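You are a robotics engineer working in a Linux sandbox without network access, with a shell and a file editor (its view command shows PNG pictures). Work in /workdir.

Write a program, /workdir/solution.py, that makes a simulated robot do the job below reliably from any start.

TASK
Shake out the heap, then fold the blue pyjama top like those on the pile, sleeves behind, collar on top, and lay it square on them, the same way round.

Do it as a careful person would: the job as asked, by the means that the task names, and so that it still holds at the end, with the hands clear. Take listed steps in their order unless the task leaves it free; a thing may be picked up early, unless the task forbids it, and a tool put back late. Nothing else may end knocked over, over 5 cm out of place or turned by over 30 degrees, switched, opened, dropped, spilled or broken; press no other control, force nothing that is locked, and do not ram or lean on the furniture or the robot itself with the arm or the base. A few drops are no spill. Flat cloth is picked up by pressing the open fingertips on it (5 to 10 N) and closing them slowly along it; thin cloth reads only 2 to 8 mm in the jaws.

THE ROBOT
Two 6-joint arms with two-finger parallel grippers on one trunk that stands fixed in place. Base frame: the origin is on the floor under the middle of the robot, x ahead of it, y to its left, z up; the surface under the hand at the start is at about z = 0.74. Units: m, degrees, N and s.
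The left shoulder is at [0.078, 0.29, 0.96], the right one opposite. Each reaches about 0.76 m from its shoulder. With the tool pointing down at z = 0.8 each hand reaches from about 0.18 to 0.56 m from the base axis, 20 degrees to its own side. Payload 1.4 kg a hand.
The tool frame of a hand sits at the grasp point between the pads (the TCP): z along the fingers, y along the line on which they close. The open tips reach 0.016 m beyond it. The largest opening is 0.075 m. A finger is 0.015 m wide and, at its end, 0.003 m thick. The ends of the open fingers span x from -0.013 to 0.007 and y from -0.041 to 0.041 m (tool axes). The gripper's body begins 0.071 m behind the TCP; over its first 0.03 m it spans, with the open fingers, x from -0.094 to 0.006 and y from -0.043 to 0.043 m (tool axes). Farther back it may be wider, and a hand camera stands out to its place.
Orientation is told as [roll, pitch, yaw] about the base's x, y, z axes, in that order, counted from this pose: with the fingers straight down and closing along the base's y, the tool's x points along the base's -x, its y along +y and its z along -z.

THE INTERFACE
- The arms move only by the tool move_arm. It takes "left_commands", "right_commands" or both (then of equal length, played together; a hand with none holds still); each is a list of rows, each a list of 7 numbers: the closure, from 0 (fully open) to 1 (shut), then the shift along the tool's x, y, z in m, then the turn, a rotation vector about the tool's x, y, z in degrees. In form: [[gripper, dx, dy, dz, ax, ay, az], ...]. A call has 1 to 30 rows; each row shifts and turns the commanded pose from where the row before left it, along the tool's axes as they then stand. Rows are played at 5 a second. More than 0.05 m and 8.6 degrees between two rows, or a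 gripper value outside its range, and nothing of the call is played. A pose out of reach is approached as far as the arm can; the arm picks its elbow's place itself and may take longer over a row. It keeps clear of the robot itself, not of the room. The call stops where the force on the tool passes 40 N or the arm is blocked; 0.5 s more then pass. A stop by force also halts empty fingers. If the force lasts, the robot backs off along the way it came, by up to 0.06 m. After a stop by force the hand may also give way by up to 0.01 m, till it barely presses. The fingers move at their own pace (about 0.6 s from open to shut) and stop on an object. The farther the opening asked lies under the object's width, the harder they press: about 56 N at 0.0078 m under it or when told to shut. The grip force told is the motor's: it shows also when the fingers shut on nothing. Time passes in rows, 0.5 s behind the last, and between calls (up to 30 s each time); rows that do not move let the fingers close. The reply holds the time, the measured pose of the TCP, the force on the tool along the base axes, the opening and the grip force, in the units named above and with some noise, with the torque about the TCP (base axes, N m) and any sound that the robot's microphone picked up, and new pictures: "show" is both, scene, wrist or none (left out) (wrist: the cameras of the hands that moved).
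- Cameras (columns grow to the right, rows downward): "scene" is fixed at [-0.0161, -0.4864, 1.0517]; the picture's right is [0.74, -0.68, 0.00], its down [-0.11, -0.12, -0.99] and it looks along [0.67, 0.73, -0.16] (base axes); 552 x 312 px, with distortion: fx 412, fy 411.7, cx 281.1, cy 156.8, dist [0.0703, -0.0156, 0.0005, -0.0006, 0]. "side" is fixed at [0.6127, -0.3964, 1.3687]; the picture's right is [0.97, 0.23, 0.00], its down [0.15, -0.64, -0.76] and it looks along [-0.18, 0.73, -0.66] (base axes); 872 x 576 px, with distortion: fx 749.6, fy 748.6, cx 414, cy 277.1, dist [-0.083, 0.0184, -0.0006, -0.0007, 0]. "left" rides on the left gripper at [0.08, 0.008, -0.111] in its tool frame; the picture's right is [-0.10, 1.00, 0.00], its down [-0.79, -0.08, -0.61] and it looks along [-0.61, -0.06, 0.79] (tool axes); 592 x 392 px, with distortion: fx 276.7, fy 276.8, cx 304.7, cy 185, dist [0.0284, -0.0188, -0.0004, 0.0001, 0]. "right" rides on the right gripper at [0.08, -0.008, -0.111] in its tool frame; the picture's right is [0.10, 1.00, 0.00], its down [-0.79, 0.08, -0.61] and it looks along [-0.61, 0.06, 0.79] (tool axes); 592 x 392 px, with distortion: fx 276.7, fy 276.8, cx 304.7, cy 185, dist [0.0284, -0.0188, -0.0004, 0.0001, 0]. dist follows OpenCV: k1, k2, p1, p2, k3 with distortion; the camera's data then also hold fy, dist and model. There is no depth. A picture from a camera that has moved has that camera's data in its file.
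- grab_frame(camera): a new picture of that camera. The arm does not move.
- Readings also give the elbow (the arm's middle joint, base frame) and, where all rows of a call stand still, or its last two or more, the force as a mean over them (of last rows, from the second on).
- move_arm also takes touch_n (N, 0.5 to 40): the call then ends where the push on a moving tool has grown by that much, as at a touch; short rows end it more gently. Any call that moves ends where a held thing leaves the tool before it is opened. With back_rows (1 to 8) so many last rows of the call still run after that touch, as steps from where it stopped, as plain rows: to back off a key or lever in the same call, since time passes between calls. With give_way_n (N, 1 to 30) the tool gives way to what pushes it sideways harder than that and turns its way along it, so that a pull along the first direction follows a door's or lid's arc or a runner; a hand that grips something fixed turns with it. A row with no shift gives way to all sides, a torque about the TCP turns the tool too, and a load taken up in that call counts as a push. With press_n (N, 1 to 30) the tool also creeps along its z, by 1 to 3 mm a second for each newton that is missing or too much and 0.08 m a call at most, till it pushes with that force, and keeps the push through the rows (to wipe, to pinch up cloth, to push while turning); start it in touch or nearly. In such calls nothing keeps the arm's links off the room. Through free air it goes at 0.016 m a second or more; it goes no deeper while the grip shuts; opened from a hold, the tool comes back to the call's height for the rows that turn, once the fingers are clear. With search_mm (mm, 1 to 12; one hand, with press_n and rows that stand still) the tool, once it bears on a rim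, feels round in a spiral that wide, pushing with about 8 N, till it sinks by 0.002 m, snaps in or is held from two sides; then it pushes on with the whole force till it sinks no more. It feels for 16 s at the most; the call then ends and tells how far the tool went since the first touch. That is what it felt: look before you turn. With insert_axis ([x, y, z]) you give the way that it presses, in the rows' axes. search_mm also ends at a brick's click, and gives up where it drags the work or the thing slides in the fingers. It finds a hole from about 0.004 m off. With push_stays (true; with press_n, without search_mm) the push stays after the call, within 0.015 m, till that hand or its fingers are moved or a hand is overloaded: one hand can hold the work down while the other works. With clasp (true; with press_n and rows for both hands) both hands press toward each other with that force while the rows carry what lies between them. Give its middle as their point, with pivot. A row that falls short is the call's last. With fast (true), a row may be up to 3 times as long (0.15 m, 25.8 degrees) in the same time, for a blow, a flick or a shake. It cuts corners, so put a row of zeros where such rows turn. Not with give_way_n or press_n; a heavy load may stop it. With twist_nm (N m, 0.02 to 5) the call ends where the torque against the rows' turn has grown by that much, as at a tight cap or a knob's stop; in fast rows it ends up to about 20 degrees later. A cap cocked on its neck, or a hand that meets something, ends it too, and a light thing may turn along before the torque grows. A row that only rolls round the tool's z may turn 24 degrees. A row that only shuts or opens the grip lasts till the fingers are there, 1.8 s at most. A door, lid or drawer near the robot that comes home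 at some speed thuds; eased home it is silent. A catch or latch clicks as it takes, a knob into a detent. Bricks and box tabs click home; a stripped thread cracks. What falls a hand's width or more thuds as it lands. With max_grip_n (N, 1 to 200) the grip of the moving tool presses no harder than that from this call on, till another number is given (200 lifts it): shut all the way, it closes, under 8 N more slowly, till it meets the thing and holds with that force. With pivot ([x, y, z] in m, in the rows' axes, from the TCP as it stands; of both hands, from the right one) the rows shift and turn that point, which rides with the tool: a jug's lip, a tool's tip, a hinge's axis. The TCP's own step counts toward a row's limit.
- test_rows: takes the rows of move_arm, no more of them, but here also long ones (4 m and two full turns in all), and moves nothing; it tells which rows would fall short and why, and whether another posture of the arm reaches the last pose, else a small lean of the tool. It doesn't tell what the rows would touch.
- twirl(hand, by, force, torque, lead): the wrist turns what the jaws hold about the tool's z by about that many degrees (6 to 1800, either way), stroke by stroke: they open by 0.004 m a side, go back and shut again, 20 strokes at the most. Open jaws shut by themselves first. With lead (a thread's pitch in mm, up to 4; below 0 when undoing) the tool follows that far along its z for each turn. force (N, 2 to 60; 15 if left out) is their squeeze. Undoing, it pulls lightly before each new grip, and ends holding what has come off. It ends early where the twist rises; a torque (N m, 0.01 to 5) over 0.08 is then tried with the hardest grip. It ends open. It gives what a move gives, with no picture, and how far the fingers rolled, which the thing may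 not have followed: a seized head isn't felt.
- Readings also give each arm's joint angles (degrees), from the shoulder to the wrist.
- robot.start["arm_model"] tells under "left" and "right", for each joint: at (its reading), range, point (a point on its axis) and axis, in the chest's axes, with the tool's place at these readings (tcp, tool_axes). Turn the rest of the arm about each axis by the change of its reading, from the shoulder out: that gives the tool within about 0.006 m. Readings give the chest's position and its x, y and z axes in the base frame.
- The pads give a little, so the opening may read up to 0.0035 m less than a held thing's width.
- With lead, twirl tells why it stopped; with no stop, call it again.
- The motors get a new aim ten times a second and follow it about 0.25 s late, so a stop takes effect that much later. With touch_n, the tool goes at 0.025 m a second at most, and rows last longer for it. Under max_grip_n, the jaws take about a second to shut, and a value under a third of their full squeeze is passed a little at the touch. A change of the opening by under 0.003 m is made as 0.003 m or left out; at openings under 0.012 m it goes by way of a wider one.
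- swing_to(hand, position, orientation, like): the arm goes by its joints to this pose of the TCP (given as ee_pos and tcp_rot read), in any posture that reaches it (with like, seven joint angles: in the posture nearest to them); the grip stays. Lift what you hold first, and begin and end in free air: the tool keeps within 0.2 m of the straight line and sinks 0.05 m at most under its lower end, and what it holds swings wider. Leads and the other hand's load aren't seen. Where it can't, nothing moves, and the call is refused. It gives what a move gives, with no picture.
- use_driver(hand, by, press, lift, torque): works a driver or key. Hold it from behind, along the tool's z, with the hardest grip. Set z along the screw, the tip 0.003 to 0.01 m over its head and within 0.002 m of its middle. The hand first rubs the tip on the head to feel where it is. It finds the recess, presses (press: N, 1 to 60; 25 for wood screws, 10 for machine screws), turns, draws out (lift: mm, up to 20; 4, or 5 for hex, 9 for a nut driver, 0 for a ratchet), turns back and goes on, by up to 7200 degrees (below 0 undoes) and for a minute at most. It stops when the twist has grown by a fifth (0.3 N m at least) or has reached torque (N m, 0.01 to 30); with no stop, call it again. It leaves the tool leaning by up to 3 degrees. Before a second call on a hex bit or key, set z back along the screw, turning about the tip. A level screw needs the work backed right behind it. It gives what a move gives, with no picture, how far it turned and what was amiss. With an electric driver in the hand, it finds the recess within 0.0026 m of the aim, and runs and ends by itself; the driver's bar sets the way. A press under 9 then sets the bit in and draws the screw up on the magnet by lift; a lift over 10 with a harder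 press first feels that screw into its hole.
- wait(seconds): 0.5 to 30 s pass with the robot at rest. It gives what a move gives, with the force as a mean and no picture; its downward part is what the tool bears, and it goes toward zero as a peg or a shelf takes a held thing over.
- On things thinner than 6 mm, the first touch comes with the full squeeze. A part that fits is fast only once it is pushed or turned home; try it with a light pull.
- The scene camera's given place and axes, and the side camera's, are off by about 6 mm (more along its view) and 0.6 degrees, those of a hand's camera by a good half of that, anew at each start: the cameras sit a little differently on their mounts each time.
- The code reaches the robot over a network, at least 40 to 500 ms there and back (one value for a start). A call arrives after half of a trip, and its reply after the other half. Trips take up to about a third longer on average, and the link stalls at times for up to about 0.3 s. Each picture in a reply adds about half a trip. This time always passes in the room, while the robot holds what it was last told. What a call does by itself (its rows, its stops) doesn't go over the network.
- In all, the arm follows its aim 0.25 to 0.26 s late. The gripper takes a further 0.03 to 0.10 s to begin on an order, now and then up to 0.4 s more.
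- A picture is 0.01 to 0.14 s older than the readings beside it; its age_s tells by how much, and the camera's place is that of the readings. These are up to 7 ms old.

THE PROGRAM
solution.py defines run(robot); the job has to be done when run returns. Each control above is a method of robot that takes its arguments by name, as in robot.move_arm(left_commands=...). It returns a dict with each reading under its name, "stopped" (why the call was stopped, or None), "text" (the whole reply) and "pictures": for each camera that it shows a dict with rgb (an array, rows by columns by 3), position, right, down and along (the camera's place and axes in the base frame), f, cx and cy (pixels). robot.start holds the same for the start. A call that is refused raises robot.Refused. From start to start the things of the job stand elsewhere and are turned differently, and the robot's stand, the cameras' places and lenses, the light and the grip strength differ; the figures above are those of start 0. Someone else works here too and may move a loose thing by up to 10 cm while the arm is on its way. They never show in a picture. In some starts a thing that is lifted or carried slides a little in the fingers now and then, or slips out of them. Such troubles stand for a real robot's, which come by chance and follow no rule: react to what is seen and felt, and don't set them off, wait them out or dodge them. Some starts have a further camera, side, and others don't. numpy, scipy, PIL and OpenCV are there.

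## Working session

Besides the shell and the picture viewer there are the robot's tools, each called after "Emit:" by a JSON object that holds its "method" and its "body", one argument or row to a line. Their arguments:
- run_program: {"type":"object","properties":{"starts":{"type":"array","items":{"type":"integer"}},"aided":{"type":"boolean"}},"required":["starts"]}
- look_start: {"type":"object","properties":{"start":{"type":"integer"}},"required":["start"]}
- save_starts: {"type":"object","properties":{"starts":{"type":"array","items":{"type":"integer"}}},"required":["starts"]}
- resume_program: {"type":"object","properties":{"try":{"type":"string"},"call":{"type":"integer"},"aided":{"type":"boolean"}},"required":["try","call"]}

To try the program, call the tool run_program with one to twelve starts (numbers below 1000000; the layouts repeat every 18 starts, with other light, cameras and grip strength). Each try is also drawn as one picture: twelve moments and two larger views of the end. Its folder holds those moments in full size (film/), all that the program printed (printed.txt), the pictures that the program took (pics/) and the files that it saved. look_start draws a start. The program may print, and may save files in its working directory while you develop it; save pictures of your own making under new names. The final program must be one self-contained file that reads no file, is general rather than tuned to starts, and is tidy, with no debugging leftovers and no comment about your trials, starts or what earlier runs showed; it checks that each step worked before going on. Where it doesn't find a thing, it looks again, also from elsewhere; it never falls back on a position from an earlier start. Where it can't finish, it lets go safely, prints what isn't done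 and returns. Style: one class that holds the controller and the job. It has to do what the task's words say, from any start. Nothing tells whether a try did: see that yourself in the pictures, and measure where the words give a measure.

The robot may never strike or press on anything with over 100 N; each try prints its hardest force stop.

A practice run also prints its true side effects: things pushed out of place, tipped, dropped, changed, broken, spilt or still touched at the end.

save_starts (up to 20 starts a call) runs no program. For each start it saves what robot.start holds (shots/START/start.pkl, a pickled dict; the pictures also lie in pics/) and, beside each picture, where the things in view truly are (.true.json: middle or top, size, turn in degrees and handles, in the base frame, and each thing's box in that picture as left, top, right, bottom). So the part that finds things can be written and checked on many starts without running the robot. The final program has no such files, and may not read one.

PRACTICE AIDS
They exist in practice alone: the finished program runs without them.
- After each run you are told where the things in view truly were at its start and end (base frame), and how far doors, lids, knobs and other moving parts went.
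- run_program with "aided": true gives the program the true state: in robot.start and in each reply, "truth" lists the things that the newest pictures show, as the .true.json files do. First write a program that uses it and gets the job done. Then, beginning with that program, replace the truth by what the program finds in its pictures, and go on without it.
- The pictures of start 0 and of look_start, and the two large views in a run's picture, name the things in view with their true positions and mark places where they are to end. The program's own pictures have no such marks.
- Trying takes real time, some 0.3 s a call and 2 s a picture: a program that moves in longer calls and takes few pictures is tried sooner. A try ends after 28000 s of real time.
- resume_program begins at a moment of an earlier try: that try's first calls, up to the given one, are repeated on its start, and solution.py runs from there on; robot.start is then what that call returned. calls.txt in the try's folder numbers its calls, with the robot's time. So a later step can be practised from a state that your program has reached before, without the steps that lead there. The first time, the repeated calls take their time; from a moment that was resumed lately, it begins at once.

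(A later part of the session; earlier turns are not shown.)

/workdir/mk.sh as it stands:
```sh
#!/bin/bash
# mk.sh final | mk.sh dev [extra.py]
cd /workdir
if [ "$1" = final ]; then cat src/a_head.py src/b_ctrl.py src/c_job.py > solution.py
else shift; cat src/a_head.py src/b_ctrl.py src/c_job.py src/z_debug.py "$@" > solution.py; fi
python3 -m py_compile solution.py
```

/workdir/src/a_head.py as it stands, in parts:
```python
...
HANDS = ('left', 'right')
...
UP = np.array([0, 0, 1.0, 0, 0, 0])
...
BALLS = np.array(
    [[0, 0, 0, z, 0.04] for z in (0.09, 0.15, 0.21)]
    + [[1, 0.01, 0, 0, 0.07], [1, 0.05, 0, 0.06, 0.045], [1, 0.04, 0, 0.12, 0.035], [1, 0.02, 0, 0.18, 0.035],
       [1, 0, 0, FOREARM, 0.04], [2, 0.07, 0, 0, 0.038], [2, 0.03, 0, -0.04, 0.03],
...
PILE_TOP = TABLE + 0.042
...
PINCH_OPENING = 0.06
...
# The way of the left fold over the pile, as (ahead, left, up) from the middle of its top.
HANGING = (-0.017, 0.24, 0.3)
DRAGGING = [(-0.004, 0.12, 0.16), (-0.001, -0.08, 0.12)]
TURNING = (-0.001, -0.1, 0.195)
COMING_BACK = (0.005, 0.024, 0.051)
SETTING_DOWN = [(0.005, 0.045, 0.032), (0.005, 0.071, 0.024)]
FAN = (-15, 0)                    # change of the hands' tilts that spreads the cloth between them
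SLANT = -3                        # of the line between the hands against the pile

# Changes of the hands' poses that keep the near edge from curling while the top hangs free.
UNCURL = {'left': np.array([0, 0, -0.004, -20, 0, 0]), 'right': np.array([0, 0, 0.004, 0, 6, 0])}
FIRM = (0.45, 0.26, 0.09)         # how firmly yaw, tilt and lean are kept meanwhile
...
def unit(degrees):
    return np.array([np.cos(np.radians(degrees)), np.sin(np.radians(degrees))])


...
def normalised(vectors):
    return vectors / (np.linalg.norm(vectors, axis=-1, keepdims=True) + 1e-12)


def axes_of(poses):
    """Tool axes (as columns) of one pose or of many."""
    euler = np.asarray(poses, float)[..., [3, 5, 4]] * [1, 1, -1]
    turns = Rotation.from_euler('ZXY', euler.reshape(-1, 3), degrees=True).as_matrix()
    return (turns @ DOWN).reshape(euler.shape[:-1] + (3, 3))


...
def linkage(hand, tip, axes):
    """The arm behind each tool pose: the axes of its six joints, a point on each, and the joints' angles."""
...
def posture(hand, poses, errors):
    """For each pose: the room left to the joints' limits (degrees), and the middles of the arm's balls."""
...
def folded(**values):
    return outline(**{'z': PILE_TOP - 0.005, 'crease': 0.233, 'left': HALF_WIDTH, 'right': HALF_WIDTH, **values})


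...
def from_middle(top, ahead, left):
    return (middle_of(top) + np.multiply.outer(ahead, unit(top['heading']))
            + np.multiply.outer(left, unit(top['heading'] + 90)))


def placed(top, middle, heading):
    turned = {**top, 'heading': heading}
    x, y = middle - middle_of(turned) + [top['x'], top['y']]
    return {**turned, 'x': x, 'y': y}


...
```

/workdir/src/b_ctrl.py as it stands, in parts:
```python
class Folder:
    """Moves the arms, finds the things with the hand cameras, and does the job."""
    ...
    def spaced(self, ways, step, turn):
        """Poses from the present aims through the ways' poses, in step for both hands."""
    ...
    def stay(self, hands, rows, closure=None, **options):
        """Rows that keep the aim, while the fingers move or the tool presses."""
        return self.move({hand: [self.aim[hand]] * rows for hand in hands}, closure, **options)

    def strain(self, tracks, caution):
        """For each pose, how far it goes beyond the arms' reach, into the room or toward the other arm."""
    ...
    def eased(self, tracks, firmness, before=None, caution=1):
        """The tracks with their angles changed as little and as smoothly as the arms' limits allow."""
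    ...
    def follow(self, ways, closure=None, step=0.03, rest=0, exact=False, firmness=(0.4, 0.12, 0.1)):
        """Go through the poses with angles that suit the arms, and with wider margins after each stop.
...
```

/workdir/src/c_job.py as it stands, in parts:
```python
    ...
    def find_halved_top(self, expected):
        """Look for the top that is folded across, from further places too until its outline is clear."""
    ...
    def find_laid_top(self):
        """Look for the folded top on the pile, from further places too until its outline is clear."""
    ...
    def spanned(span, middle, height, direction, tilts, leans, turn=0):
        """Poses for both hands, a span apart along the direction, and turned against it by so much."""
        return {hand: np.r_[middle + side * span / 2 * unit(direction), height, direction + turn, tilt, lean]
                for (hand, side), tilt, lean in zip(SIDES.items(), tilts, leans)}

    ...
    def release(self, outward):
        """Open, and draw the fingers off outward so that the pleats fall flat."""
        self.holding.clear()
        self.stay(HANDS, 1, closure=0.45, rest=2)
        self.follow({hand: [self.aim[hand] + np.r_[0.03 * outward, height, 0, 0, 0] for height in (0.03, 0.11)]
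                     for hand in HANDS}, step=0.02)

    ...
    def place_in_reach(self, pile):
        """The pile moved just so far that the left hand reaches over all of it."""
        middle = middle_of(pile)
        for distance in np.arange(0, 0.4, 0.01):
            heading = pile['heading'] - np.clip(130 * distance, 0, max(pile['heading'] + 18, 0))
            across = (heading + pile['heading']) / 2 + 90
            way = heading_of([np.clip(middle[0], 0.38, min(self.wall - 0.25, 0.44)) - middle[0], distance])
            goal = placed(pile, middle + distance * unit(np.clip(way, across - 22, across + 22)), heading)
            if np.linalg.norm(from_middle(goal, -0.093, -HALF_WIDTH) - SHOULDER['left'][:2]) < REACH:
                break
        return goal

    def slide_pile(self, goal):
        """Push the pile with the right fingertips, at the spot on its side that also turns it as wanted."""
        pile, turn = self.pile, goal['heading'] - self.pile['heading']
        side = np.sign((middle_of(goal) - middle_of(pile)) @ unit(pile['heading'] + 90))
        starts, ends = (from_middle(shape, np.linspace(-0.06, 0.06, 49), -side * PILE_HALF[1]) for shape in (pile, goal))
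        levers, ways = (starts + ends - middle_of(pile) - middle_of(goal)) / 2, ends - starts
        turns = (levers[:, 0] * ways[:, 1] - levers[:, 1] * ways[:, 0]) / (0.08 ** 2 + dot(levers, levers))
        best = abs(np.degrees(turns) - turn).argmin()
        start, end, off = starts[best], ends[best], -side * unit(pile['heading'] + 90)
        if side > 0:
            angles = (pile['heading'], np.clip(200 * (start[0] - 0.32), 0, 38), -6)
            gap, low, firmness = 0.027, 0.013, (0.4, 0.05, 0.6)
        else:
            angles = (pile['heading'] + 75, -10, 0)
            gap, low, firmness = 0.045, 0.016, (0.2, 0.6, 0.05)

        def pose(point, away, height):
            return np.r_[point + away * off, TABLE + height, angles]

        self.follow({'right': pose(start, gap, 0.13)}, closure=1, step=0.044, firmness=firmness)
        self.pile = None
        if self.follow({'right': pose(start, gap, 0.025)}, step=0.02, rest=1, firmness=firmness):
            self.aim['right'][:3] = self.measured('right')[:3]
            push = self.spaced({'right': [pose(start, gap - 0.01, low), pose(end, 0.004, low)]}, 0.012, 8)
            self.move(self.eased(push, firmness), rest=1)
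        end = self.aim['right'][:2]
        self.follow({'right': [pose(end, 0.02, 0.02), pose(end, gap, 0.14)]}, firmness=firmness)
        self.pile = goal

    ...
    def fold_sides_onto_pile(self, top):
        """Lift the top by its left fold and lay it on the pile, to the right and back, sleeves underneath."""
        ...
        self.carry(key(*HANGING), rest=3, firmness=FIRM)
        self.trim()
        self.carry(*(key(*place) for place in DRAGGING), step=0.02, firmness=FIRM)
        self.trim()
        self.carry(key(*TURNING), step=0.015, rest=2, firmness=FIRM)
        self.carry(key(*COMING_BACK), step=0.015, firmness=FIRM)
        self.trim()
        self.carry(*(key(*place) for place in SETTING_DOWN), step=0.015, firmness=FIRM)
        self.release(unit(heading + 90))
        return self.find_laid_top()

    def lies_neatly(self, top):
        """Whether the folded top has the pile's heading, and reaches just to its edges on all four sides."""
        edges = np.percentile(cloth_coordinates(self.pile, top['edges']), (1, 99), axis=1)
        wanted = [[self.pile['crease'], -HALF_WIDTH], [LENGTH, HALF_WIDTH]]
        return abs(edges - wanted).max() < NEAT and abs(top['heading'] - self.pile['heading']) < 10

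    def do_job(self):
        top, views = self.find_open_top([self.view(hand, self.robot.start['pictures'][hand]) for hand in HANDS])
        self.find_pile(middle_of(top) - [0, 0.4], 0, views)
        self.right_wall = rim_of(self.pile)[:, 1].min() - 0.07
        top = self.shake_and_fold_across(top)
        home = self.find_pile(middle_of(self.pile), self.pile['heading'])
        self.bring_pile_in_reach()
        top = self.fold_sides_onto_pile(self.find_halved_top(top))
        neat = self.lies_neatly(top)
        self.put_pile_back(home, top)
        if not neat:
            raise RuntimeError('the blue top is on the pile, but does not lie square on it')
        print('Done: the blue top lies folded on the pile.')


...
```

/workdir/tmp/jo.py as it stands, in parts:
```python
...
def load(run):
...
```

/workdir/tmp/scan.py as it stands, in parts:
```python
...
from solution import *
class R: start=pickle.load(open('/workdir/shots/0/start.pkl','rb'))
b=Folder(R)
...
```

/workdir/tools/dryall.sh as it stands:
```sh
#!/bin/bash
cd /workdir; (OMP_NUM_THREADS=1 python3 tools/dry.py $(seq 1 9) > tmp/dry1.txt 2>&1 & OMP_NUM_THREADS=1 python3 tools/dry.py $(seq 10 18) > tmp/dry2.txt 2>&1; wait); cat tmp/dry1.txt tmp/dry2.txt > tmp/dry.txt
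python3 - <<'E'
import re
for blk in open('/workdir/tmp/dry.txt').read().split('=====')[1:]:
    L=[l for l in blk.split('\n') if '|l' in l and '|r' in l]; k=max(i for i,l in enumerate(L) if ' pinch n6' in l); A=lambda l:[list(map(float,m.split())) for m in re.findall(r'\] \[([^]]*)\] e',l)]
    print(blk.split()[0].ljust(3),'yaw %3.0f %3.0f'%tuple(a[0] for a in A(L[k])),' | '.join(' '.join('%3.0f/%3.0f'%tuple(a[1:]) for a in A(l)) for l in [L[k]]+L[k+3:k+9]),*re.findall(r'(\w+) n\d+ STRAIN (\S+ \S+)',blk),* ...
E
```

View /workdir/tmp/a.png

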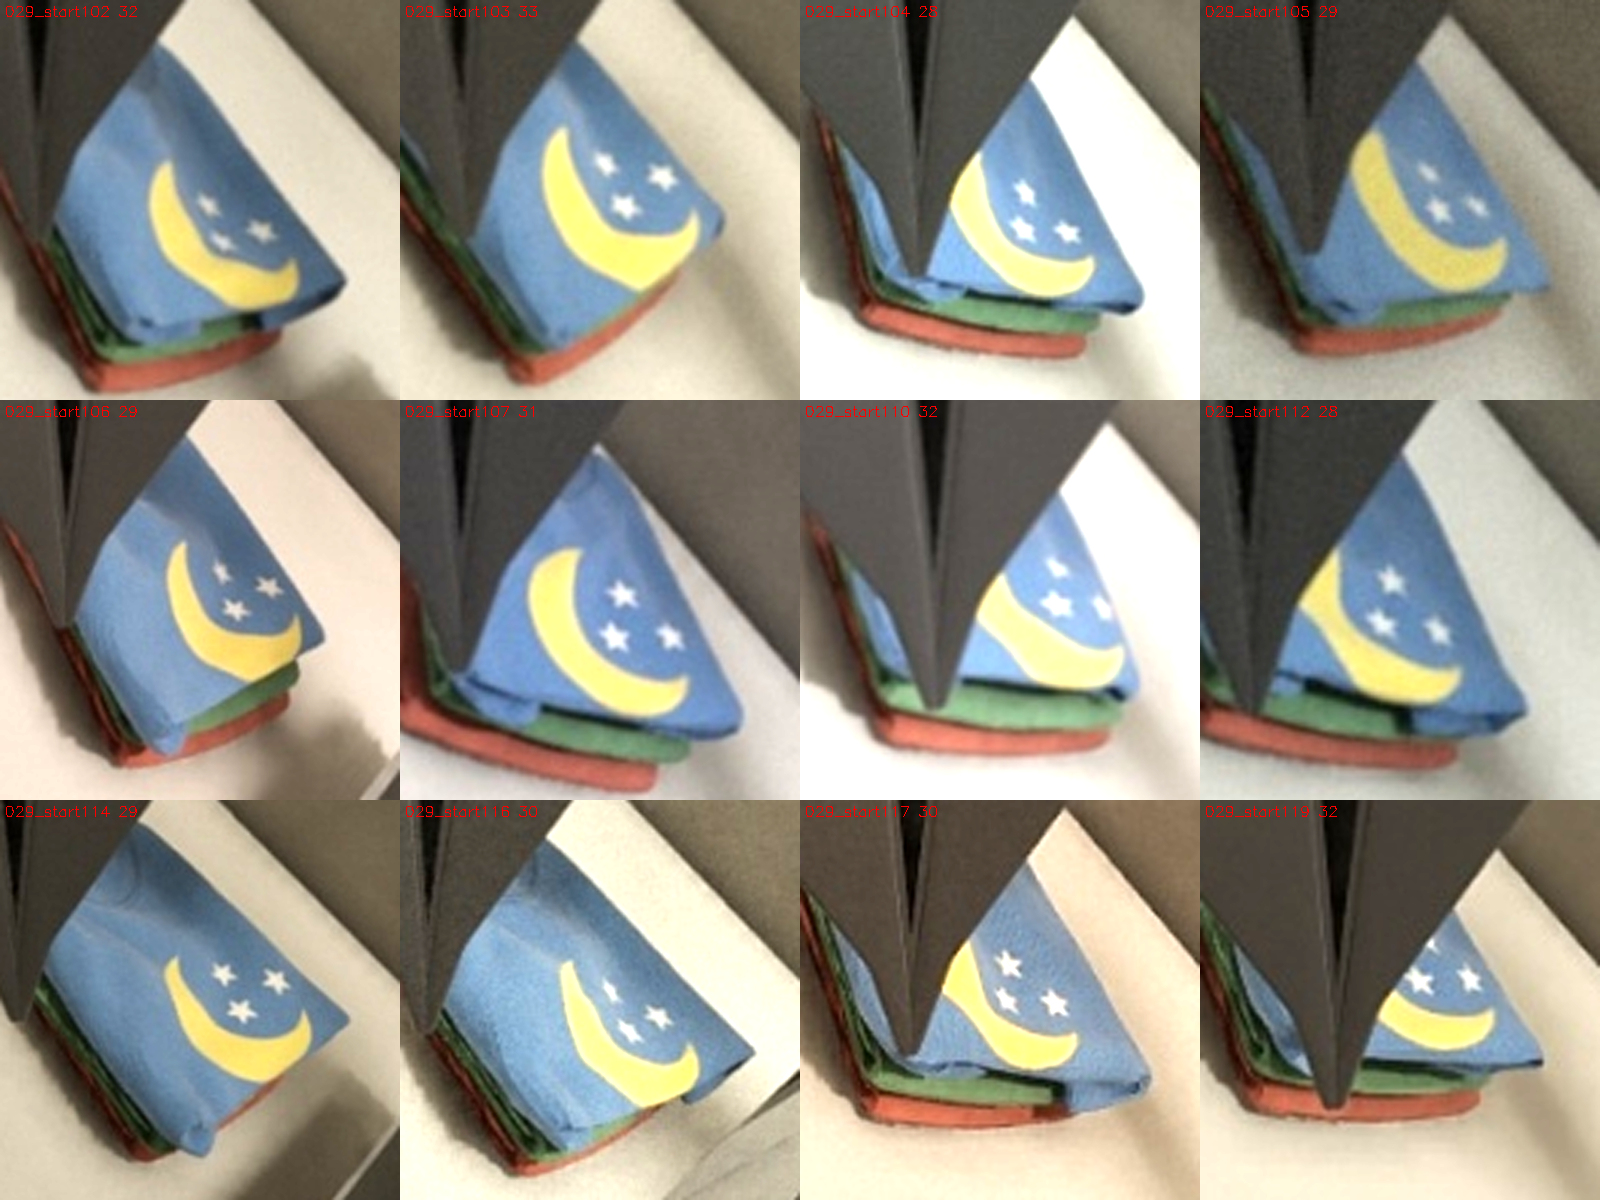

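```bash
cd /workdir && mkdir -p old8 && cp src/*.py old8/ && python3 - <<'E'
def edit(p,pairs):
    s=open(p).read()
    for a,b in pairs:
        assert a in s,a; s=s.replace(a,b)
    open(p,'w').write(s)
edit('src/a_head.py',[
("HANGING = (-0.017, 0.24, 0.3)","HANGING = (-0.012, 0.24, 0.3)"),
("DRAGGING = [(-0.004, 0.12, 0.16), (-0.001, -0.08, 0.12)]","DRAGGING = [(0.001, 0.12, 0.16), (0.004, -0.08, 0.12)]"),
("TURNING = (-0.001, -0.1, 0.195)","TURNING = (0.004, -0.1, 0.193)"),
("COMING_BACK = (0.005, 0.024, 0.051)","COMING_BACK = (0.007, 0.024, 0.051)"),
("SETTING_DOWN = [(0.005, 0.045, 0.032), (0.005, 0.071, 0.024)]","SETTING_DOWN = [(0.007, 0.045, 0.032), (0.007, 0.071, 0.024)]"),
("    [[0, 0, 0, z, 0.04] for z in (0.09, 0.15, 0.21)]\n","    [[0, 0, 0, 0.09, 0.04], [0, 0, 0, 0.15, 0.06], [0, 0, 0, 0.21, 0.06]]\n"),
("SLANT = -3                        # of the line between the hands against the pile\n",
 "SLANT = -3                        # of the line between the hands against the pile\n"
 "PATS = [(-0.055, -0.072), (0.05, -0.072), (0.05, 0.072), (-0.055, 0.072)]\n"),
])
edit('src/c_job.py',[
("np.clip(middle[0], 0.38, min","np.clip(middle[0], 0.4, min"),
("np.linspace(-0.06, 0.06, 49)","np.linspace(-0.07, 0.07, 57)"),
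("""        self.release(unit(heading + 90))
        return self.find_laid_top()
""","""        self.release(unit(heading + 90))
        return self.find_laid_top()

    def pat_flat(self, top):
        \"\"\"Press the open right fingertips lightly on both side folds, so that no loop stands up.\"\"\"
        firmness = (0.3, 0.3, 1.0)
        for ahead, aside in PATS:
            spot = np.r_[from_middle(top, ahead, aside), PILE_TOP, top['heading'] + 90, 0, 0]
            above = {'right': spot + 0.075 * UP}
            if (self.follow(above, closure=1 - PINCH_OPENING / 0.075, step=0.04, firmness=firmness)
                    and self.follow({'right': spot + 0.015 * UP}, step=0.015, firmness=firmness)):
                self.stay(['right'], 5, press_n=5)
            self.follow(above, step=0.02, firmness=firmness)
        return self.find_laid_top()
"""),
("""        top = self.fold_sides_onto_pile(self.find_halved_top(top))
""","""        self.fold_sides_onto_pile(self.find_halved_top(top))
        top = self.pat_flat()
"""),
("def pat_flat(self, top):","def pat_flat(self):"),
("np.r_[from_middle(top, ahead, aside), PILE_TOP, top['heading'] + 90, 0, 0]","np.r_[from_middle(self.pile, ahead, aside), PILE_TOP, self.pile['heading'] + 90, 0, 0]"),
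])
E
./mk.sh dev && tools/dryall.sh | cut -c1-190; grep SLIDE tmp/dry.txt | paste - - | cut -c1-150
```

```text
1   yaw -78 -78  35/  0  -0/  0 |  28/  5   2/ 28 |  25/-36   8/ 37 |  20/-50   0/ 13 |  23/-61   3/ 16 |  20/-52   0/  7 |  20/-51  -0/  5 ['0.027 0.091 0.126']
2   yaw -78 -78  35/  0  -0/  0 |  28/  5   2/ 28 |  25/-39  10/ 50 |  20/-50  -0/ 13 |  23/-61   9/ 19 |  20/-52   0/  8 |  20/-51   3/  7 ['0.027 0.114 0.097']
3   yaw -78 -78  35/  0  -0/  0 |  28/  5   2/ 28 |  22/-35   8/ 37 |  20/-50   0/ 13 |  22/-61   4/ 14 |  20/-52   0/  7 |  20/-51  -0/  5 ['0.028 0.139 0.098']
4   yaw -78 -78  35/  0   0/  0 |  28/  5   2/ 28 |  34/-21   9/ 50 |  20/-52  -0/ 13 |  24/-63   7/ 16 |  20/-53   0/  7 |  20/-51   4/  9 ['0.028 0.077 0.06 ']
5   yaw -78 -78  35/  0  -0/  0 |  28/  5   2/ 28 |  24/-37   8/ 43 |  20/-50   0/ 13 |  22/-61   5/ 17 |  20/-52   0/  7 |  20/-51  -0/  5 ['0.029 0.071 0.123']
6   yaw -78 -78  35/ -0  -0/  0 |  28/  4   3/ 34 |  20/-39   7/ 34 |  20/-50   0/ 13 |  20/-58   5/ 17 |  20/-51   0/  7 |  18/-50  -0/  5 ['0.027 0.176 0.061']
7   yaw -78 -78  35/  0  -0/  0 |  28/  5   2/ 28 |  20/-39   8/ 36 |  20/-50   0/ 13 |  22/-56   6/ 20 |  20/-51   0/  8 |  19/-50  -0/  5 ['0.029 0.129 0.094']
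8   yaw -78 -78  35/ -0  -0/  0 |  28/  5   2/ 28 |  20/-38   8/ 38 |  20/-50   0/ 13 |  23/-58   6/ 14 |  20/-51   0/  7 |  20/-51  -0/  5 ['0.066 0.125 0.091']
9   yaw -78 -78  35/  0  -0/  0 |  28/  5   2/ 28 |  27/-23  11/ 48 |  20/-50  -0/ 12 |  23/-62   9/ 18 |  20/-52   0/  8 |  20/-51  -0/  5 ['0.055 0.129 0.121']
10  yaw -78 -78  35/  0   0/ -0 |  28/  5   2/ 28 |  23/-37   9/ 42 |  20/-50   0/ 13 |  22/-61   5/ 17 |  20/-52   0/  7 |  20/-51  -0/  5 ['0.034 0.132 0.114']
11  yaw -78 -78  35/ -0   0/  0 |  28/  5   2/ 28 |  35/-38  11/ 59 |  22/-55   6/  8 |  24/-68  11/ 22 |  20/-53   4/ 13 |  20/-52   4/ 16 ['0.046 0.14  0.095']
12  yaw -78 -78  35/  0  -0/  0 |  28/  5   2/ 28 |  22/-35   7/ 36 |  20/-50   0/ 13 |  25/-58   4/ 15 |  20/-51   0/  7 |  20/-51  -0/  5 ['0.027 0.111 0.028']
13  yaw -78 -78  35/  0  -0/ -0 |  28/  5   2/ 28 |  20/-41  10/ 47 |  20/-51   2/ 12 |  17/-58  12/  6 |  20/-51   1/  5 |  20/-51  -0/  4 ['0.053 0.146 0.085']
14  yaw -78 -78  35/  0  -0/  0 |  28/  5   2/ 28 |  33/-31  10/ 50 |  21/-53  -0/ 12 |  24/-65   7/ 19 |  20/-53   0/  8 |  20/-51   1/  5 ['0.028 0.029 0.116']
15  yaw -78 -78  35/ -0  -0/  0 |  28/  5   2/ 28 |  21/-30  10/ 49 |  20/-50   1/ 12 |  22/-60  10/ 15 |  20/-52   0/  7 |  20/-50   1/  4 ['0.028 0.168 0.129']
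16  yaw -78 -80  39/  0   7/  0 |  28/  5  12/ 48 |  24/-36  13/ 33 |  24/-50   7/ 13 |  26/-57   8/ 17 |  24/-51   7/  7 |  24/-51   7/  5 ['0.029 0.071 0.051']
17  yaw -78 -78  35/ -0  -0/  0 |  28/  5   2/ 28 |  45/-28   8/ 45 |  23/-57   4/ -9 |  25/-70   8/-16 |  20/-54   0/  1 |  20/-52  -0/  2 ['0.028 0.211 0.063']
18  yaw -78 -78  35/  0  -0/  0 |  28/  5   2/ 28 |  21/-34   9/ 47 |  20/-50  -0/ 12 |  22/-58   8/ 17 |  20/-52   0/  7 |  20/-51  -0/  5 ['0.083 0.188 0.026']
  SLIDE [ 0.366 -0.41 ] -21 -> [ 0.385 -0.312] -21	  SLIDE [ 0.385 -0.312] -21 -> [ 0.366 -0.41 ] -21
  SLIDE [ 0.511 -0.429] 8 -> [ 0.456 -0.268] -14	  SLIDE [ 0.456 -0.268] -14 -> [ 0.511 -0.429] 8
  SLIDE [ 0.365 -0.395] -7 -> [ 0.387 -0.308] -18	  SLIDE [ 0.387 -0.308] -18 -> [ 0.365 -0.395] -7
  SLIDE [ 0.454 -0.495] -20 -> [ 0.447 -0.285] -20	  SLIDE [ 0.447 -0.285] -20 -> [ 0.454 -0.495] -20
  SLIDE [ 0.446 -0.448] 4 -> [ 0.416 -0.291] -17	  SLIDE [ 0.416 -0.291] -17 -> [ 0.446 -0.448] 4
  SLIDE [ 0.333 -0.392] 4 -> [ 0.376 -0.291] -10	  SLIDE [ 0.376 -0.291] -10 -> [ 0.333 -0.392] 4
  SLIDE [ 0.349 -0.405] 9 -> [ 0.387 -0.281] -8	  SLIDE [ 0.387 -0.281] -8 -> [ 0.349 -0.405] 9
  SLIDE [ 0.364 -0.424] 8 -> [ 0.399 -0.288] -10	  SLIDE [ 0.399 -0.288] -10 -> [ 0.364 -0.424] 8
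  SLIDE [ 0.49  -0.398] 3 -> [ 0.453 -0.273] -14	  SLIDE [ 0.453 -0.273] -14 -> [ 0.49  -0.398] 3
  SLIDE [ 0.413 -0.403] -2 -> [ 0.413 -0.293] -16	  SLIDE [ 0.413 -0.293] -16 -> [ 0.413 -0.403] -2
  SLIDE [ 0.513 -0.405] -10 -> [ 0.494 -0.266] -18	  SLIDE [ 0.494 -0.266] -18 -> [ 0.513 -0.405] -10
  SLIDE [ 0.338 -0.496] -10 -> [ 0.381 -0.311] -18	  SLIDE [ 0.381 -0.311] -18 -> [ 0.338 -0.496] -10
  SLIDE [ 0.461 -0.388] 20 -> [ 0.44  -0.239] 0	  SLIDE [ 0.44  -0.239] 0 -> [ 0.461 -0.388] 20
  SLIDE [ 0.458 -0.477] -20 -> [ 0.451 -0.287] -20	  SLIDE [ 0.451 -0.287] -20 -> [ 0.458 -0.477] -20
  SLIDE [ 0.474 -0.341] 1 -> [ 0.45  -0.265] -9	  SLIDE [ 0.45  -0.265] -9 -> [ 0.474 -0.341] 1
  SLIDE [ 0.337 -0.51 ] -12 -> [ 0.371 -0.313] -18	  SLIDE [ 0.371 -0.313] -18 -> [ 0.337 -0.51 ] -12
  SLIDE [ 0.441 -0.406] 7 -> [ 0.44  -0.266] -11	  SLIDE [ 0.44  -0.266] -11 -> [ 0.441 -0.406] 7
```

```bash
cd /workdir && cat > tmp/t1.py <<'E'
import sys,pickle,numpy as np
sys.path.insert(0,'/workdir'); from solution import *
np.set_printoptions(precision=3,suppress=True)
class R: start=pickle.load(open('/workdir/shots/0/start.pkl','rb'))
for mid,h,wall in (((0.358,-0.286),0.5,0.63),((0.369,-0.288),-1,0.68),((0.358,-0.312),-9,0.62),((0.44,-0.238),0.5,0.69),((0.35,-0.29),3,0.63)):
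    f=Folder(R); f.pile=placed(folded(),np.array(mid),h); f.wall=wall; f.right_wall=-0.6
    def key(ahead,aside,height):
        P=f.spanned(0.154,from_middle(f.pile,-0.02+ahead,aside),PILE_TOP+height,h+180+SLANT,(20,0),(-50,100*height),-180)
        k=np.interp(height,(0.16,0.3),(0,1)); return {a:p+k*UNCURL[a] for a,p in P.items()}
    f.aim=key(*DRAGGING[0]); out=[]
    for K in (DRAGGING[1],TURNING,COMING_BACK):
        tr=f.eased(f.spaced({a:[p] for a,p in key(*K).items()},0.02,8),FIRM); f.aim={a:t[-1] for a,t in tr.items()}
        B=[posture(a,f.aim[a],np.zeros(6))[1] for a in HANDS]; L=linkage('right',f.aim['right'][:3],axes_of(f.aim['right']))
        sh,el=L[1][1],L[1][2]; side=L[0][1]; al=normalised(el-sh); F=np.array([np.cross(side,al),side,al])
        print(mid,h,f.aim['left'],f.aim['right'][3:].round(),'cam',(1000*F@(B[0][13]-sh)).round(),'kn',(1000*F@(B[0][8]-sh)).round(),round(1000*np.hypot(*(F@(B[0][8]-sh))[:2])),f.strain(tr,1).max().round())
    print()
E
python3 tmp/t1.py
```

```text
(0.358, -0.286) 0.5 [  0.266  -0.363   0.902  -2.945  18.616 -53.989] [-3.  2. 13.] cam [56. 44. 33.] kn [ 83. 107. 184.] 135 0.0
(0.358, -0.286) 0.5 [  0.266  -0.383   0.974 -10.09   12.516 -72.546] [-3.  7. 14.] cam [47. 73. 80.] kn [ 98. 152. 214.] 181 0.0
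(0.358, -0.286) 0.5 [  0.268  -0.259   0.833  -2.684  17.168 -47.04 ] [-3.  0.  6.] cam [101. 114.  -5.] kn [142. 130. 159.] 192 0.0

(0.369, -0.288) -1 [  0.275  -0.362   0.902  -4.306  19.019 -53.239] [-4.  1. 13.] cam [62. 49. 42.] kn [ 82. 111. 196.] 137 0.0
(0.369, -0.288) -1 [  0.274  -0.382   0.974 -10.846  14.512 -69.565] [-5.  7. 15.] cam [48. 74. 87.] kn [ 92. 152. 225.] 178 0.0
(0.369, -0.288) -1 [  0.28   -0.258   0.833  -4.352  17.398 -48.155] [-4.  0.  7.] cam [112. 120.   5.] kn [148. 137. 172.] 202 0.0

(0.358, -0.312) -9 [  0.254  -0.373   0.902 -12.     20.    -50.   ] [-12.   0.  13.] cam [49. 54. 32.] kn [ 82. 110. 191.] 138 0.0
(0.358, -0.312) -9 [  0.251  -0.392   0.974 -18.536  16.183 -68.049] [-13.   6.  19.] cam [34. 80. 77.] kn [ 83. 161. 216.] 181 0.0
(0.358, -0.312) -9 [  0.274  -0.27    0.833 -12.42   17.839 -49.582] [-12.   0.   7.] cam [108. 135.  -6.] kn [156. 152. 162.] 218 0.0

(0.44, -0.238) 0.5 [  0.348  -0.315   0.902  -2.557  19.699 -52.756] [-3.  2.  6.] cam [ 92.  79. 115.] kn [ 73. 125. 278.] 145 1.0
(0.44, -0.238) 0.5 [  0.348  -0.335   0.974  -7.989  20.09  -56.265] [-3. 12.  9.] cam [ 68.  84. 149.] kn [ 82. 135. 312.] 158 0.0
(0.44, -0.238) 0.5 [  0.35   -0.211   0.833  -2.638  20.005 -51.486] [-3.  1.  6.] cam [158. 142. 102.] kn [139. 162. 274.] 214 0.0

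(0.35, -0.29) 3 [  0.261  -0.371   0.902  -1.051  17.187 -57.594] [-0.  2. 13.] cam [56. 37. 28.] kn [ 83. 107. 173.] 136 0.0
(0.35, -0.29) 3 [  0.262  -0.391   0.974  -8.03   11.211 -79.811] [-1.  7. 15.] cam [52. 67. 67.] kn [100. 156. 189.] 186 0.0
(0.35, -0.29) 3 [  0.259  -0.267   0.833  -0.195  16.825 -47.474] [-0.  0.  7.] cam [ 91. 103. -14.] kn [133. 123. 147.] 181 0.0
```

Emit:
{"method": "run_program", "body": {
  "starts": [120,121,124,127,129,132,133,134,137,142,150,152],
  "aided": true
}}

```text
start 120: the program ran to its end; ended at 210 s after 125 calls; force stops 0; side effects: none; picture: runs/030_start120/film.png
truly, at the start (base frame, m): blue pyjama top middle [0.411, 0.009, 0.742], its own corners (two of the hem, then the upper outer ends) [[0.187, 0.185, 0.742], [0.173, -0.148, 0.742], [0.515, -0.248, 0.743], [0.536, 0.256, 0.743]], the middle of its top edge [0.614, 0.0, 0.742], 100% lying open; folded green pyjama top middle [0.338, -0.496, 0.771], turned -100.0 degrees; folded red pyjama top middle [0.337, -0.497, 0.75], turned -102.0 degrees
truly, at the end (base frame, m): blue pyjama top middle [0.323, -0.487, 0.792], its own corners (two of the hem, then the upper outer ends) [[0.422, -0.492, 0.783], [0.423, -0.528, 0.786], [0.36, -0.426, 0.783], [0.345, -0.53, 0.792]], the middle of its top edge [0.426, -0.531, 0.791], 27% lying open; folded green pyjama top middle [0.334, -0.493, 0.771], turned -105.0 degrees; folded red pyjama top middle [0.327, -0.496, 0.75], turned -107.0 degrees
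real 1655

start 121: the program ran to its end; ended at 214 s after 125 calls; force stops 0; side effects: none; picture: runs/030_start121/film.png
truly, at the start (base frame, m): blue pyjama top middle [0.474, 0.042, 0.742], its own corners (two of the hem, then the upper outer ends) [[0.245, 0.211, 0.742], [0.241, -0.122, 0.742], [0.586, -0.212, 0.743], [0.592, 0.293, 0.743]], the middle of its top edge [0.677, 0.039, 0.742], 100% lying open; folded green pyjama top middle [0.461, -0.388, 0.771], turned -70.0 degrees; folded red pyjama top middle [0.458, -0.383, 0.75], turned -73.0 degrees
truly, at the end (base frame, m): blue pyjama top middle [0.457, -0.375, 0.793], its own corners (two of the hem, then the upper outer ends) [[0.528, -0.307, 0.783], [0.553, -0.339, 0.792], [0.454, -0.298, 0.783], [0.495, -0.381, 0.798]], the middle of its top edge [0.556, -0.323, 0.792], 27% lying open; folded green pyjama top middle [0.467, -0.376, 0.771], turned -62.0 degrees; folded red pyjama top middle [0.463, -0.382, 0.75], turned -63.0 degrees
real 1596

start 124: the program ran to its end; ended at 237 s after 129 calls; force stops 0; side effects: none; picture: runs/030_start124/film.png
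truly, at the start (base frame, m): blue pyjama top middle [0.403, -0.03, 0.742], its own corners (two of the hem, then the upper outer ends) [[0.172, 0.137, 0.742], [0.171, -0.196, 0.742], [0.517, -0.283, 0.743], [0.518, 0.222, 0.743]], the middle of its top edge [0.606, -0.031, 0.742], 100% lying open; folded green pyjama top middle [0.337, -0.51, 0.771], turned -102.0 degrees; folded red pyjama top middle [0.335, -0.51, 0.75], turned -104.0 degrees
truly, at the end (base frame, m): blue pyjama top middle [0.354, -0.502, 0.793], its own corners (two of the hem, then the upper outer ends) [[0.443, -0.468, 0.783], [0.451, -0.552, 0.78], [0.414, -0.459, 0.783], [0.363, -0.531, 0.796]], the middle of its top edge [0.461, -0.506, 0.781], 28% lying open; folded green pyjama top middle [0.341, -0.507, 0.771], turned -95.0 degrees; folded red pyjama top middle [0.337, -0.512, 0.75], turned -96.0 degrees
real 1720

start 127: the program ran to its end; ended at 197 s after 125 calls; force stops 0; side effects: none; picture: runs/030_start127/film.png
truly, at the start (base frame, m): blue pyjama top middle [0.414, -0.014, 0.742], its own corners (two of the hem, then the upper outer ends) [[0.175, 0.141, 0.742], [0.191, -0.191, 0.742], [0.541, -0.26, 0.743], [0.516, 0.244, 0.742]], the middle of its top edge [0.617, -0.004, 0.742], 100% lying open; folded green pyjama top middle [0.366, -0.41, 0.771], turned -111.0 degrees; folded red pyjama top middle [0.364, -0.403, 0.75], turned -114.0 degrees
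truly, at the end (base frame, m): blue pyjama top middle [0.369, -0.403, 0.793], its own corners (two of the hem, then the upper outer ends) [[0.462, -0.402, 0.783], [0.474, -0.439, 0.784], [0.422, -0.345, 0.783], [0.384, -0.411, 0.802]], the middle of its top edge [0.473, -0.445, 0.791], 27% lying open; folded green pyjama top middle [0.365, -0.406, 0.771], turned -108.0 degrees; folded red pyjama top middle [0.362, -0.408, 0.75], turned -111.0 degrees
real 1607

start 129: the program ran to its end; ended at 195 s after 125 calls; force stops 0; side effects: none; picture: runs/030_start129/film.png
truly, at the start (base frame, m): blue pyjama top middle [0.418, 0.044, 0.742], its own corners (two of the hem, then the upper outer ends) [[0.191, 0.216, 0.742], [0.182, -0.117, 0.742], [0.526, -0.212, 0.743], [0.539, 0.293, 0.743]], the middle of its top edge [0.621, 0.038, 0.742], 100% lying open; folded green pyjama top middle [0.365, -0.395, 0.771], turned -97.0 degrees; folded red pyjama top middle [0.363, -0.398, 0.75], turned -100.0 degrees
truly, at the end (base frame, m): blue pyjama top middle [0.37, -0.39, 0.793], its own corners (two of the hem, then the upper outer ends) [[0.46, -0.378, 0.783], [0.478, -0.411, 0.783], [0.403, -0.331, 0.782], [0.394, -0.426, 0.797]], the middle of its top edge [0.48, -0.409, 0.795], 27% lying open; folded green pyjama top middle [0.371, -0.395, 0.771], turned -95.0 degrees; folded red pyjama top middle [0.366, -0.402, 0.75], turned -98.0 degrees
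Not done: the blue top is on the pile, but does not lie square on it
real 1553

start 132: the program ran to its end; ended at 218 s after 125 calls; force stops 0; side effects: none; picture: runs/030_start132/film.png
truly, at the start (base frame, m): blue pyjama top middle [0.409, 0.086, 0.742], its own corners (two of the hem, then the upper outer ends) [[0.17, 0.242, 0.742], [0.186, -0.091, 0.742], [0.536, -0.161, 0.743], [0.512, 0.344, 0.743]], the middle of its top edge [0.612, 0.096, 0.742], 100% lying open; folded green pyjama top middle [0.333, -0.392, 0.771], turned -86.0 degrees; folded red pyjama top middle [0.333, -0.386, 0.75], turned -89.0 degrees
truly, at the end (base frame, m): blue pyjama top middle [0.331, -0.385, 0.793], its own corners (two of the hem, then the upper outer ends) [[0.426, -0.353, 0.783], [0.418, -0.389, 0.788], [0.35, -0.32, 0.783], [0.366, -0.409, 0.794]], the middle of its top edge [0.444, -0.379, 0.787], 27% lying open; folded green pyjama top middle [0.344, -0.385, 0.771], turned -82.0 degrees; folded red pyjama top middle [0.35, -0.384, 0.75], turned -88.0 degrees
real 1610

start 133: the program ran to its end; ended at 274 s after 145 calls; force stops 0; side effects: none; picture: runs/030_start133/film.png
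truly, at the start (base frame, m): blue pyjama top middle [0.419, 0.032, 0.742], its own corners (two of the hem, then the upper outer ends) [[0.189, 0.2, 0.742], [0.187, -0.133, 0.742], [0.531, -0.221, 0.743], [0.535, 0.283, 0.743]], the middle of its top edge [0.622, 0.031, 0.742], 100% lying open; folded green pyjama top middle [0.349, -0.405, 0.771], turned -81.0 degrees; folded red pyjama top middle [0.349, -0.396, 0.75], turned -84.0 degrees
truly, at the end (base frame, m): blue pyjama top middle [0.358, -0.403, 0.794], its own corners (two of the hem, then the upper outer ends) [[0.455, -0.362, 0.783], [0.447, -0.393, 0.783], [0.378, -0.344, 0.783], [0.384, -0.418, 0.791]], the middle of its top edge [0.469, -0.383, 0.787], 27% lying open; folded green pyjama top middle [0.374, -0.402, 0.771], turned -79.0 degrees; folded red pyjama top middle [0.376, -0.394, 0.75], turned -82.0 degrees
real 1801

start 134: the program ran to its end; ended at 205 s after 125 calls; force stops 0; side effects: none; picture: runs/030_start134/film.png
truly, at the start (base frame, m): blue pyjama top middle [0.46, 0.018, 0.742], its own corners (two of the hem, then the upper outer ends) [[0.23, 0.186, 0.742], [0.227, -0.147, 0.742], [0.573, -0.235, 0.743], [0.577, 0.269, 0.743]], the middle of its top edge [0.663, 0.016, 0.742], 100% lying open; folded green pyjama top middle [0.364, -0.424, 0.771], turned -82.0 degrees; folded red pyjama top middle [0.364, -0.416, 0.75], turned -84.0 degrees
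truly, at the end (base frame, m): blue pyjama top middle [0.372, -0.419, 0.793], its own corners (two of the hem, then the upper outer ends) [[0.46, -0.362, 0.783], [0.46, -0.41, 0.785], [0.387, -0.352, 0.783], [0.402, -0.441, 0.792]], the middle of its top edge [0.478, -0.386, 0.793], 27% lying open; folded green pyjama top middle [0.38, -0.416, 0.771], turned -73.0 degrees; folded red pyjama top middle [0.383, -0.412, 0.75], turned -77.0 degrees
real 1664

start 137: the program ran to its end; ended at 255 s after 133 calls; force stops 0; side effects: none; picture: runs/030_start137/film.png
truly, at the start (base frame, m): blue pyjama top middle [0.506, 0.033, 0.742], its own corners (two of the hem, then the upper outer ends) [[0.271, 0.194, 0.742], [0.278, -0.139, 0.742], [0.627, -0.216, 0.743], [0.613, 0.287, 0.741]], the middle of its top edge [0.709, 0.038, 0.742], 100% lying open; folded green pyjama top middle [0.513, -0.404, 0.771], turned -100.0 degrees; folded red pyjama top middle [0.511, -0.405, 0.75], turned -103.0 degrees
truly, at the end (base frame, m): blue pyjama top middle [0.494, -0.394, 0.793], its own corners (two of the hem, then the upper outer ends) [[0.598, -0.382, 0.783], [0.591, -0.408, 0.786], [0.527, -0.335, 0.783], [0.518, -0.423, 0.793]], the middle of its top edge [0.604, -0.41, 0.796], 27% lying open; folded green pyjama top middle [0.509, -0.396, 0.771], turned -96.0 degrees; folded red pyjama top middle [0.506, -0.402, 0.75], turned -96.0 degrees
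real 1769

start 142: the program ran to its end; ended at 214 s after 125 calls; force stops 0; side effects: none; picture: runs/030_start142/film.png
truly, at the start (base frame, m): blue pyjama top middle [0.403, -0.03, 0.742], its own corners (two of the hem, then the upper outer ends) [[0.172, 0.137, 0.742], [0.171, -0.196, 0.742], [0.517, -0.283, 0.743], [0.518, 0.222, 0.743]], the middle of its top edge [0.606, -0.031, 0.742], 100% lying open; folded green pyjama top middle [0.337, -0.51, 0.771], turned -102.0 degrees; folded red pyjama top middle [0.335, -0.51, 0.75], turned -104.0 degrees
truly, at the end (base frame, m): blue pyjama top middle [0.36, -0.494, 0.793], its own corners (two of the hem, then the upper outer ends) [[0.439, -0.467, 0.783], [0.456, -0.521, 0.785], [0.42, -0.447, 0.783], [0.367, -0.535, 0.8]], the middle of its top edge [0.47, -0.476, 0.777], 29% lying open; folded green pyjama top middle [0.352, -0.502, 0.771], turned -89.0 degrees; folded red pyjama top middle [0.348, -0.503, 0.75], turned -92.0 degrees
Not done: the blue top is on the pile, but does not lie square on it
real 1656

start 150: the program ran to its end; ended at 184 s after 125 calls; force stops 0; side effects: none; picture: runs/030_start150/film.png
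truly, at the start (base frame, m): blue pyjama top middle [0.409, 0.086, 0.742], its own corners (two of the hem, then the upper outer ends) [[0.17, 0.242, 0.742], [0.186, -0.091, 0.742], [0.536, -0.161, 0.743], [0.512, 0.344, 0.743]], the middle of its top edge [0.612, 0.096, 0.742], 100% lying open; folded green pyjama top middle [0.333, -0.392, 0.771], turned -86.0 degrees; folded red pyjama top middle [0.333, -0.386, 0.75], turned -89.0 degrees
truly, at the end (base frame, m): blue pyjama top middle [0.339, -0.384, 0.793], its own corners (two of the hem, then the upper outer ends) [[0.44, -0.351, 0.783], [0.424, -0.381, 0.783], [0.369, -0.321, 0.783], [0.361, -0.434, 0.795]], the middle of its top edge [0.449, -0.37, 0.787], 27% lying open; folded green pyjama top middle [0.346, -0.385, 0.771], turned -82.0 degrees; folded red pyjama top middle [0.351, -0.384, 0.75], turned -88.0 degrees; bathroom door lever middle [-0.012, -0.719, 1.021], turned to -0.0 degrees (shut 0.0, open 40.0)
truly, parts that move: bathroom door lever turns from 0 (shut) to 40 (open) degrees: -0 at the start, -0 to -0 on the way, -0 at the end
real 1381

start 152: the program ran to its end; ended at 201 s after 125 calls; force stops 0; side effects: none; picture: runs/030_start152/film.png
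truly, at the start (base frame, m): blue pyjama top middle [0.46, 0.018, 0.742], its own corners (two of the hem, then the upper outer ends) [[0.23, 0.186, 0.742], [0.227, -0.147, 0.742], [0.573, -0.235, 0.743], [0.577, 0.269, 0.743]], the middle of its top edge [0.663, 0.016, 0.742], 100% lying open; folded green pyjama top middle [0.364, -0.424, 0.771], turned -82.0 degrees; folded red pyjama top middle [0.364, -0.416, 0.75], turned -84.0 degrees
truly, at the end (base frame, m): blue pyjama top middle [0.371, -0.414, 0.792], its own corners (two of the hem, then the upper outer ends) [[0.457, -0.357, 0.783], [0.469, -0.406, 0.783], [0.39, -0.361, 0.783], [0.41, -0.421, 0.796]], the middle of its top edge [0.479, -0.389, 0.793], 29% lying open; folded green pyjama top middle [0.374, -0.419, 0.771], turned -78.0 degrees; folded red pyjama top middle [0.377, -0.412, 0.75], turned -81.0 degrees
truly, parts that move: bathroom door lever turns from 0 (shut) to 40 (open) degrees: -0 at the start, -0 to -0 on the way, -0 at the end
real 1643
```

```bash
cd /workdir; python3 tools/corn.py '030_*'; grep NEAT runs/030_*/log.txt | cut -c1-85; grep -n "STOP\|Not done" runs/030_*/log.txt | cut -c1-60,200-420;  grep -H "SLIDE" runs/030_*/log.txt | awk -F: '!s[$1]++' | sed 's/runs.//;s/.log.txt//' | while read l; do r=${l%%:*}; echo "$((${r##*start} % 18)) $l  got $(grep -A12 -m1 SLIDE runs/$r/log.txt | grep -m1 'SEE green' | sed 's/.*heading=\([-0-9.]*\).*mid/\1/') true $(grep -A12 -m1 SLIDE runs/$r/log.txt | grep -A1 -m1 'SEE green' | tail -1 | cut -c1-60)"; done | sort -n; python3 tools/top.py '030_*' laid
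```

```text
030_start120   FL   82   88 FR  101  -85 NL -108   87 NR -114  -78 | neck   99 -13 | hem   85  24   95 -11 | slv   8  71  20 -33 | top 31
030_start121   FL   71  104 FR  108  -81 NL -115   80 NR -105  -81 | neck  103   5 | hem   86  32   93  -8 | slv  25  75  22 -18 | top 31
030_start124   FL  100  102 FR  130  -83 NL  -91   90 NR  -75  -78 | neck  119  11 | hem   98  48  114 -35 | slv  69  54  24 -22 | top 35
030_start127   FL   87   91 FR  118  -84 NL  -94   89 NR  -90  -84 | neck  115  -4 | hem   91  34  114   2 | slv  35  76  20   1 | top 33
030_start129   FL   83   99 FR  115  -76 NL  -98   90 NR  -97  -82 | neck  110  -4 | hem   87  25  108  -7 | slv  26  67  26 -29 | top 35
030_start132   FL   86   89 FR   98  -88 NL  -99   97 NR -109  -82 | neck  100  -8 | hem   86  20   73 -14 | slv  15  64  18 -27 | top 31
030_start133   FL   84   87 FR   91  -91 NL -106   92 NR -112  -75 | neck   97   1 | hem   87  24   73  -5 | slv  15  56   7 -18 | top 33
030_start134   FL   89   83 FR  102  -91 NL -100   88 NR -101  -86 | neck  102   0 | hem   92  28   78 -18 | slv  25  59  14 -30 | top 31
030_start137   FL   81   90 FR   91  -93 NL -106   87 NR -113  -87 | neck   96  -4 | hem   87  23   83  -3 | slv  12  63  12 -26 | top 30
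030_start142   FL   99   94 FR  128  -81 NL  -99   92 NR  -81  -84 | neck  118  24 | hem   88  33  104 -21 | slv  69  54  14 -33 | top 32
030_start150   FL  107   86 FR   99  -90 NL -107   93 NR -111  -78 | neck  104   1 | hem   98  21   78  -7 | slv  32  60   8 -51 | top 30
030_start152   FL   95  101 FR  105  -91 NL -103   91 NR  -94  -88 | neck  109   8 | hem   94  43   96  -7 | slv  28  53  35  -9 | top 30
mean           FL   89   93 FR  107  -86 NL -102   90 NR -100  -82 | neck  106   1 | hem   90  30   92 -11 | slv  30  63  18 -25 | top 32
std            FL   10    7 FR   12    5 NL    6    4 NR   12    4 | neck    8   9 | hem    4   8   15   9 | slv  19   8   8  12 | top  2
runs/030_start120/log.txt:  NEAT True [-0.006 -0.005  0.005  0.005] -2.7 {'left': np.
runs/030_start121/log.txt:  NEAT True [-0.005  0.005  0.01   0.012] 1.7 {'left': np.f
runs/030_start124/log.txt:  NEAT True [ 0.012 -0.004  0.021  0.015] -0.8 {'left': np.
runs/030_start127/log.txt:  NEAT True [0.006 0.001 0.022 0.01 ] 0.9 {'left': np.float
runs/030_start129/log.txt:  NEAT False [-0.001  0.003  0.026  0.01 ] -0.7 {'left': np
runs/030_start132/log.txt:  NEAT True [-0.006 -0.003 -0.002  0.01 ] -2.8 {'left': np.
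runs/030_start133/log.txt:  NEAT True [-0.003 -0.005 -0.     0.006] -0.1 {'left': np.
runs/030_start134/log.txt:  NEAT True [-0.003 -0.007  0.001  0.004] -1.8 {'left': np.
runs/030_start137/log.txt:  NEAT True [-0.004 -0.003  0.004  0.006] -1.9 {'left': np.
runs/030_start142/log.txt:  NEAT False [ 0.006 -0.001  0.026  0.013] 2.6 {'left': np.
runs/030_start150/log.txt:  NEAT True [-0.003 -0.004 -0.002  0.003] -1.7 {'left': np.
runs/030_start152/log.txt:  NEAT True [ 0.004 -0.003  0.01   0.022] 1.6 {'left': np.f
runs/030_start129/log.txt:103:Not done: the blue top is on t
runs/030_start142/log.txt:103:Not done: the blue top is on t
1 030_start127:  SLIDE [ 0.356 -0.414] -22 -> [ 0.384 -0.318] -22  got -17.203 [ 0.377 -0.324] true   TRUE centre=[0.386, -0.322, 0.771] yaw=-106.0  neck seen [
3 030_start129:  SLIDE [ 0.361 -0.409] -8 -> [ 0.398 -0.306] -18  got -12.004 [ 0.384 -0.308] true   TRUE centre=[0.386, -0.295, 0.771] yaw=-101.0  neck seen [
6 030_start132:  SLIDE [ 0.347 -0.391] 6 -> [ 0.392 -0.28 ] -10  got 1.682 [ 0.364 -0.273] true   TRUE centre=[0.349, -0.276, 0.771] yaw=-89.0  neck seen [ 
6 030_start150:  SLIDE [ 0.349 -0.392] 4 -> [ 0.394 -0.281] -11  got 1.968 [ 0.364 -0.269] true   TRUE centre=[0.348, -0.272, 0.771] yaw=-87.0  neck seen [ 
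7 030_start133:  SLIDE [ 0.359 -0.405] 10 -> [ 0.396 -0.28 ] -7  got -1.559 [ 0.381 -0.275] true   TRUE centre=[0.374, -0.275, 0.771] yaw=-92.0  neck seen [ 
8 030_start134:  SLIDE [ 0.376 -0.429] 9 -> [ 0.4   -0.281] -10  got 1.075 [ 0.381 -0.275] true   TRUE centre=[0.369, -0.275, 0.771] yaw=-90.0  neck seen [ 
8 030_start152:  SLIDE [ 0.377 -0.427] 9 -> [ 0.4   -0.279] -10  got 0.488 [ 0.382 -0.271] true   TRUE centre=[0.369, -0.271, 0.771] yaw=-90.0  neck seen [ 
11 030_start137:  SLIDE [ 0.517 -0.394] -7 -> [ 0.496 -0.265] -18  got -18.635 [ 0.508 -0.266] true   TRUE centre=[0.51, -0.282, 0.771] yaw=-111.0  neck seen [ 
12 030_start120:  SLIDE [ 0.326 -0.51 ] -12 -> [ 0.392 -0.3  ] -18  got -8.868 [ 0.374 -0.306] true   TRUE centre=[0.38, -0.296, 0.771] yaw=-96.0  neck seen [ 0
13 030_start121:  SLIDE [ 0.467 -0.389] 21 -> [ 0.44  -0.242] 2  got -2.542 [ 0.445 -0.241] true   TRUE centre=[0.439, -0.241, 0.771] yaw=-93.0  neck seen [ 
16 030_start124:  SLIDE [ 0.342 -0.512] -11 -> [ 0.378 -0.305] -18  got -9.229 [ 0.363 -0.306] true   TRUE centre=[0.359, -0.308, 0.771] yaw=-99.0  neck seen [ 
16 030_start142:  SLIDE [ 0.339 -0.509] -12 -> [ 0.376 -0.313] -18  got -9.746 [ 0.363 -0.315] true   TRUE centre=[0.362, -0.317, 0.771] yaw=-99.0  neck seen [ 
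```

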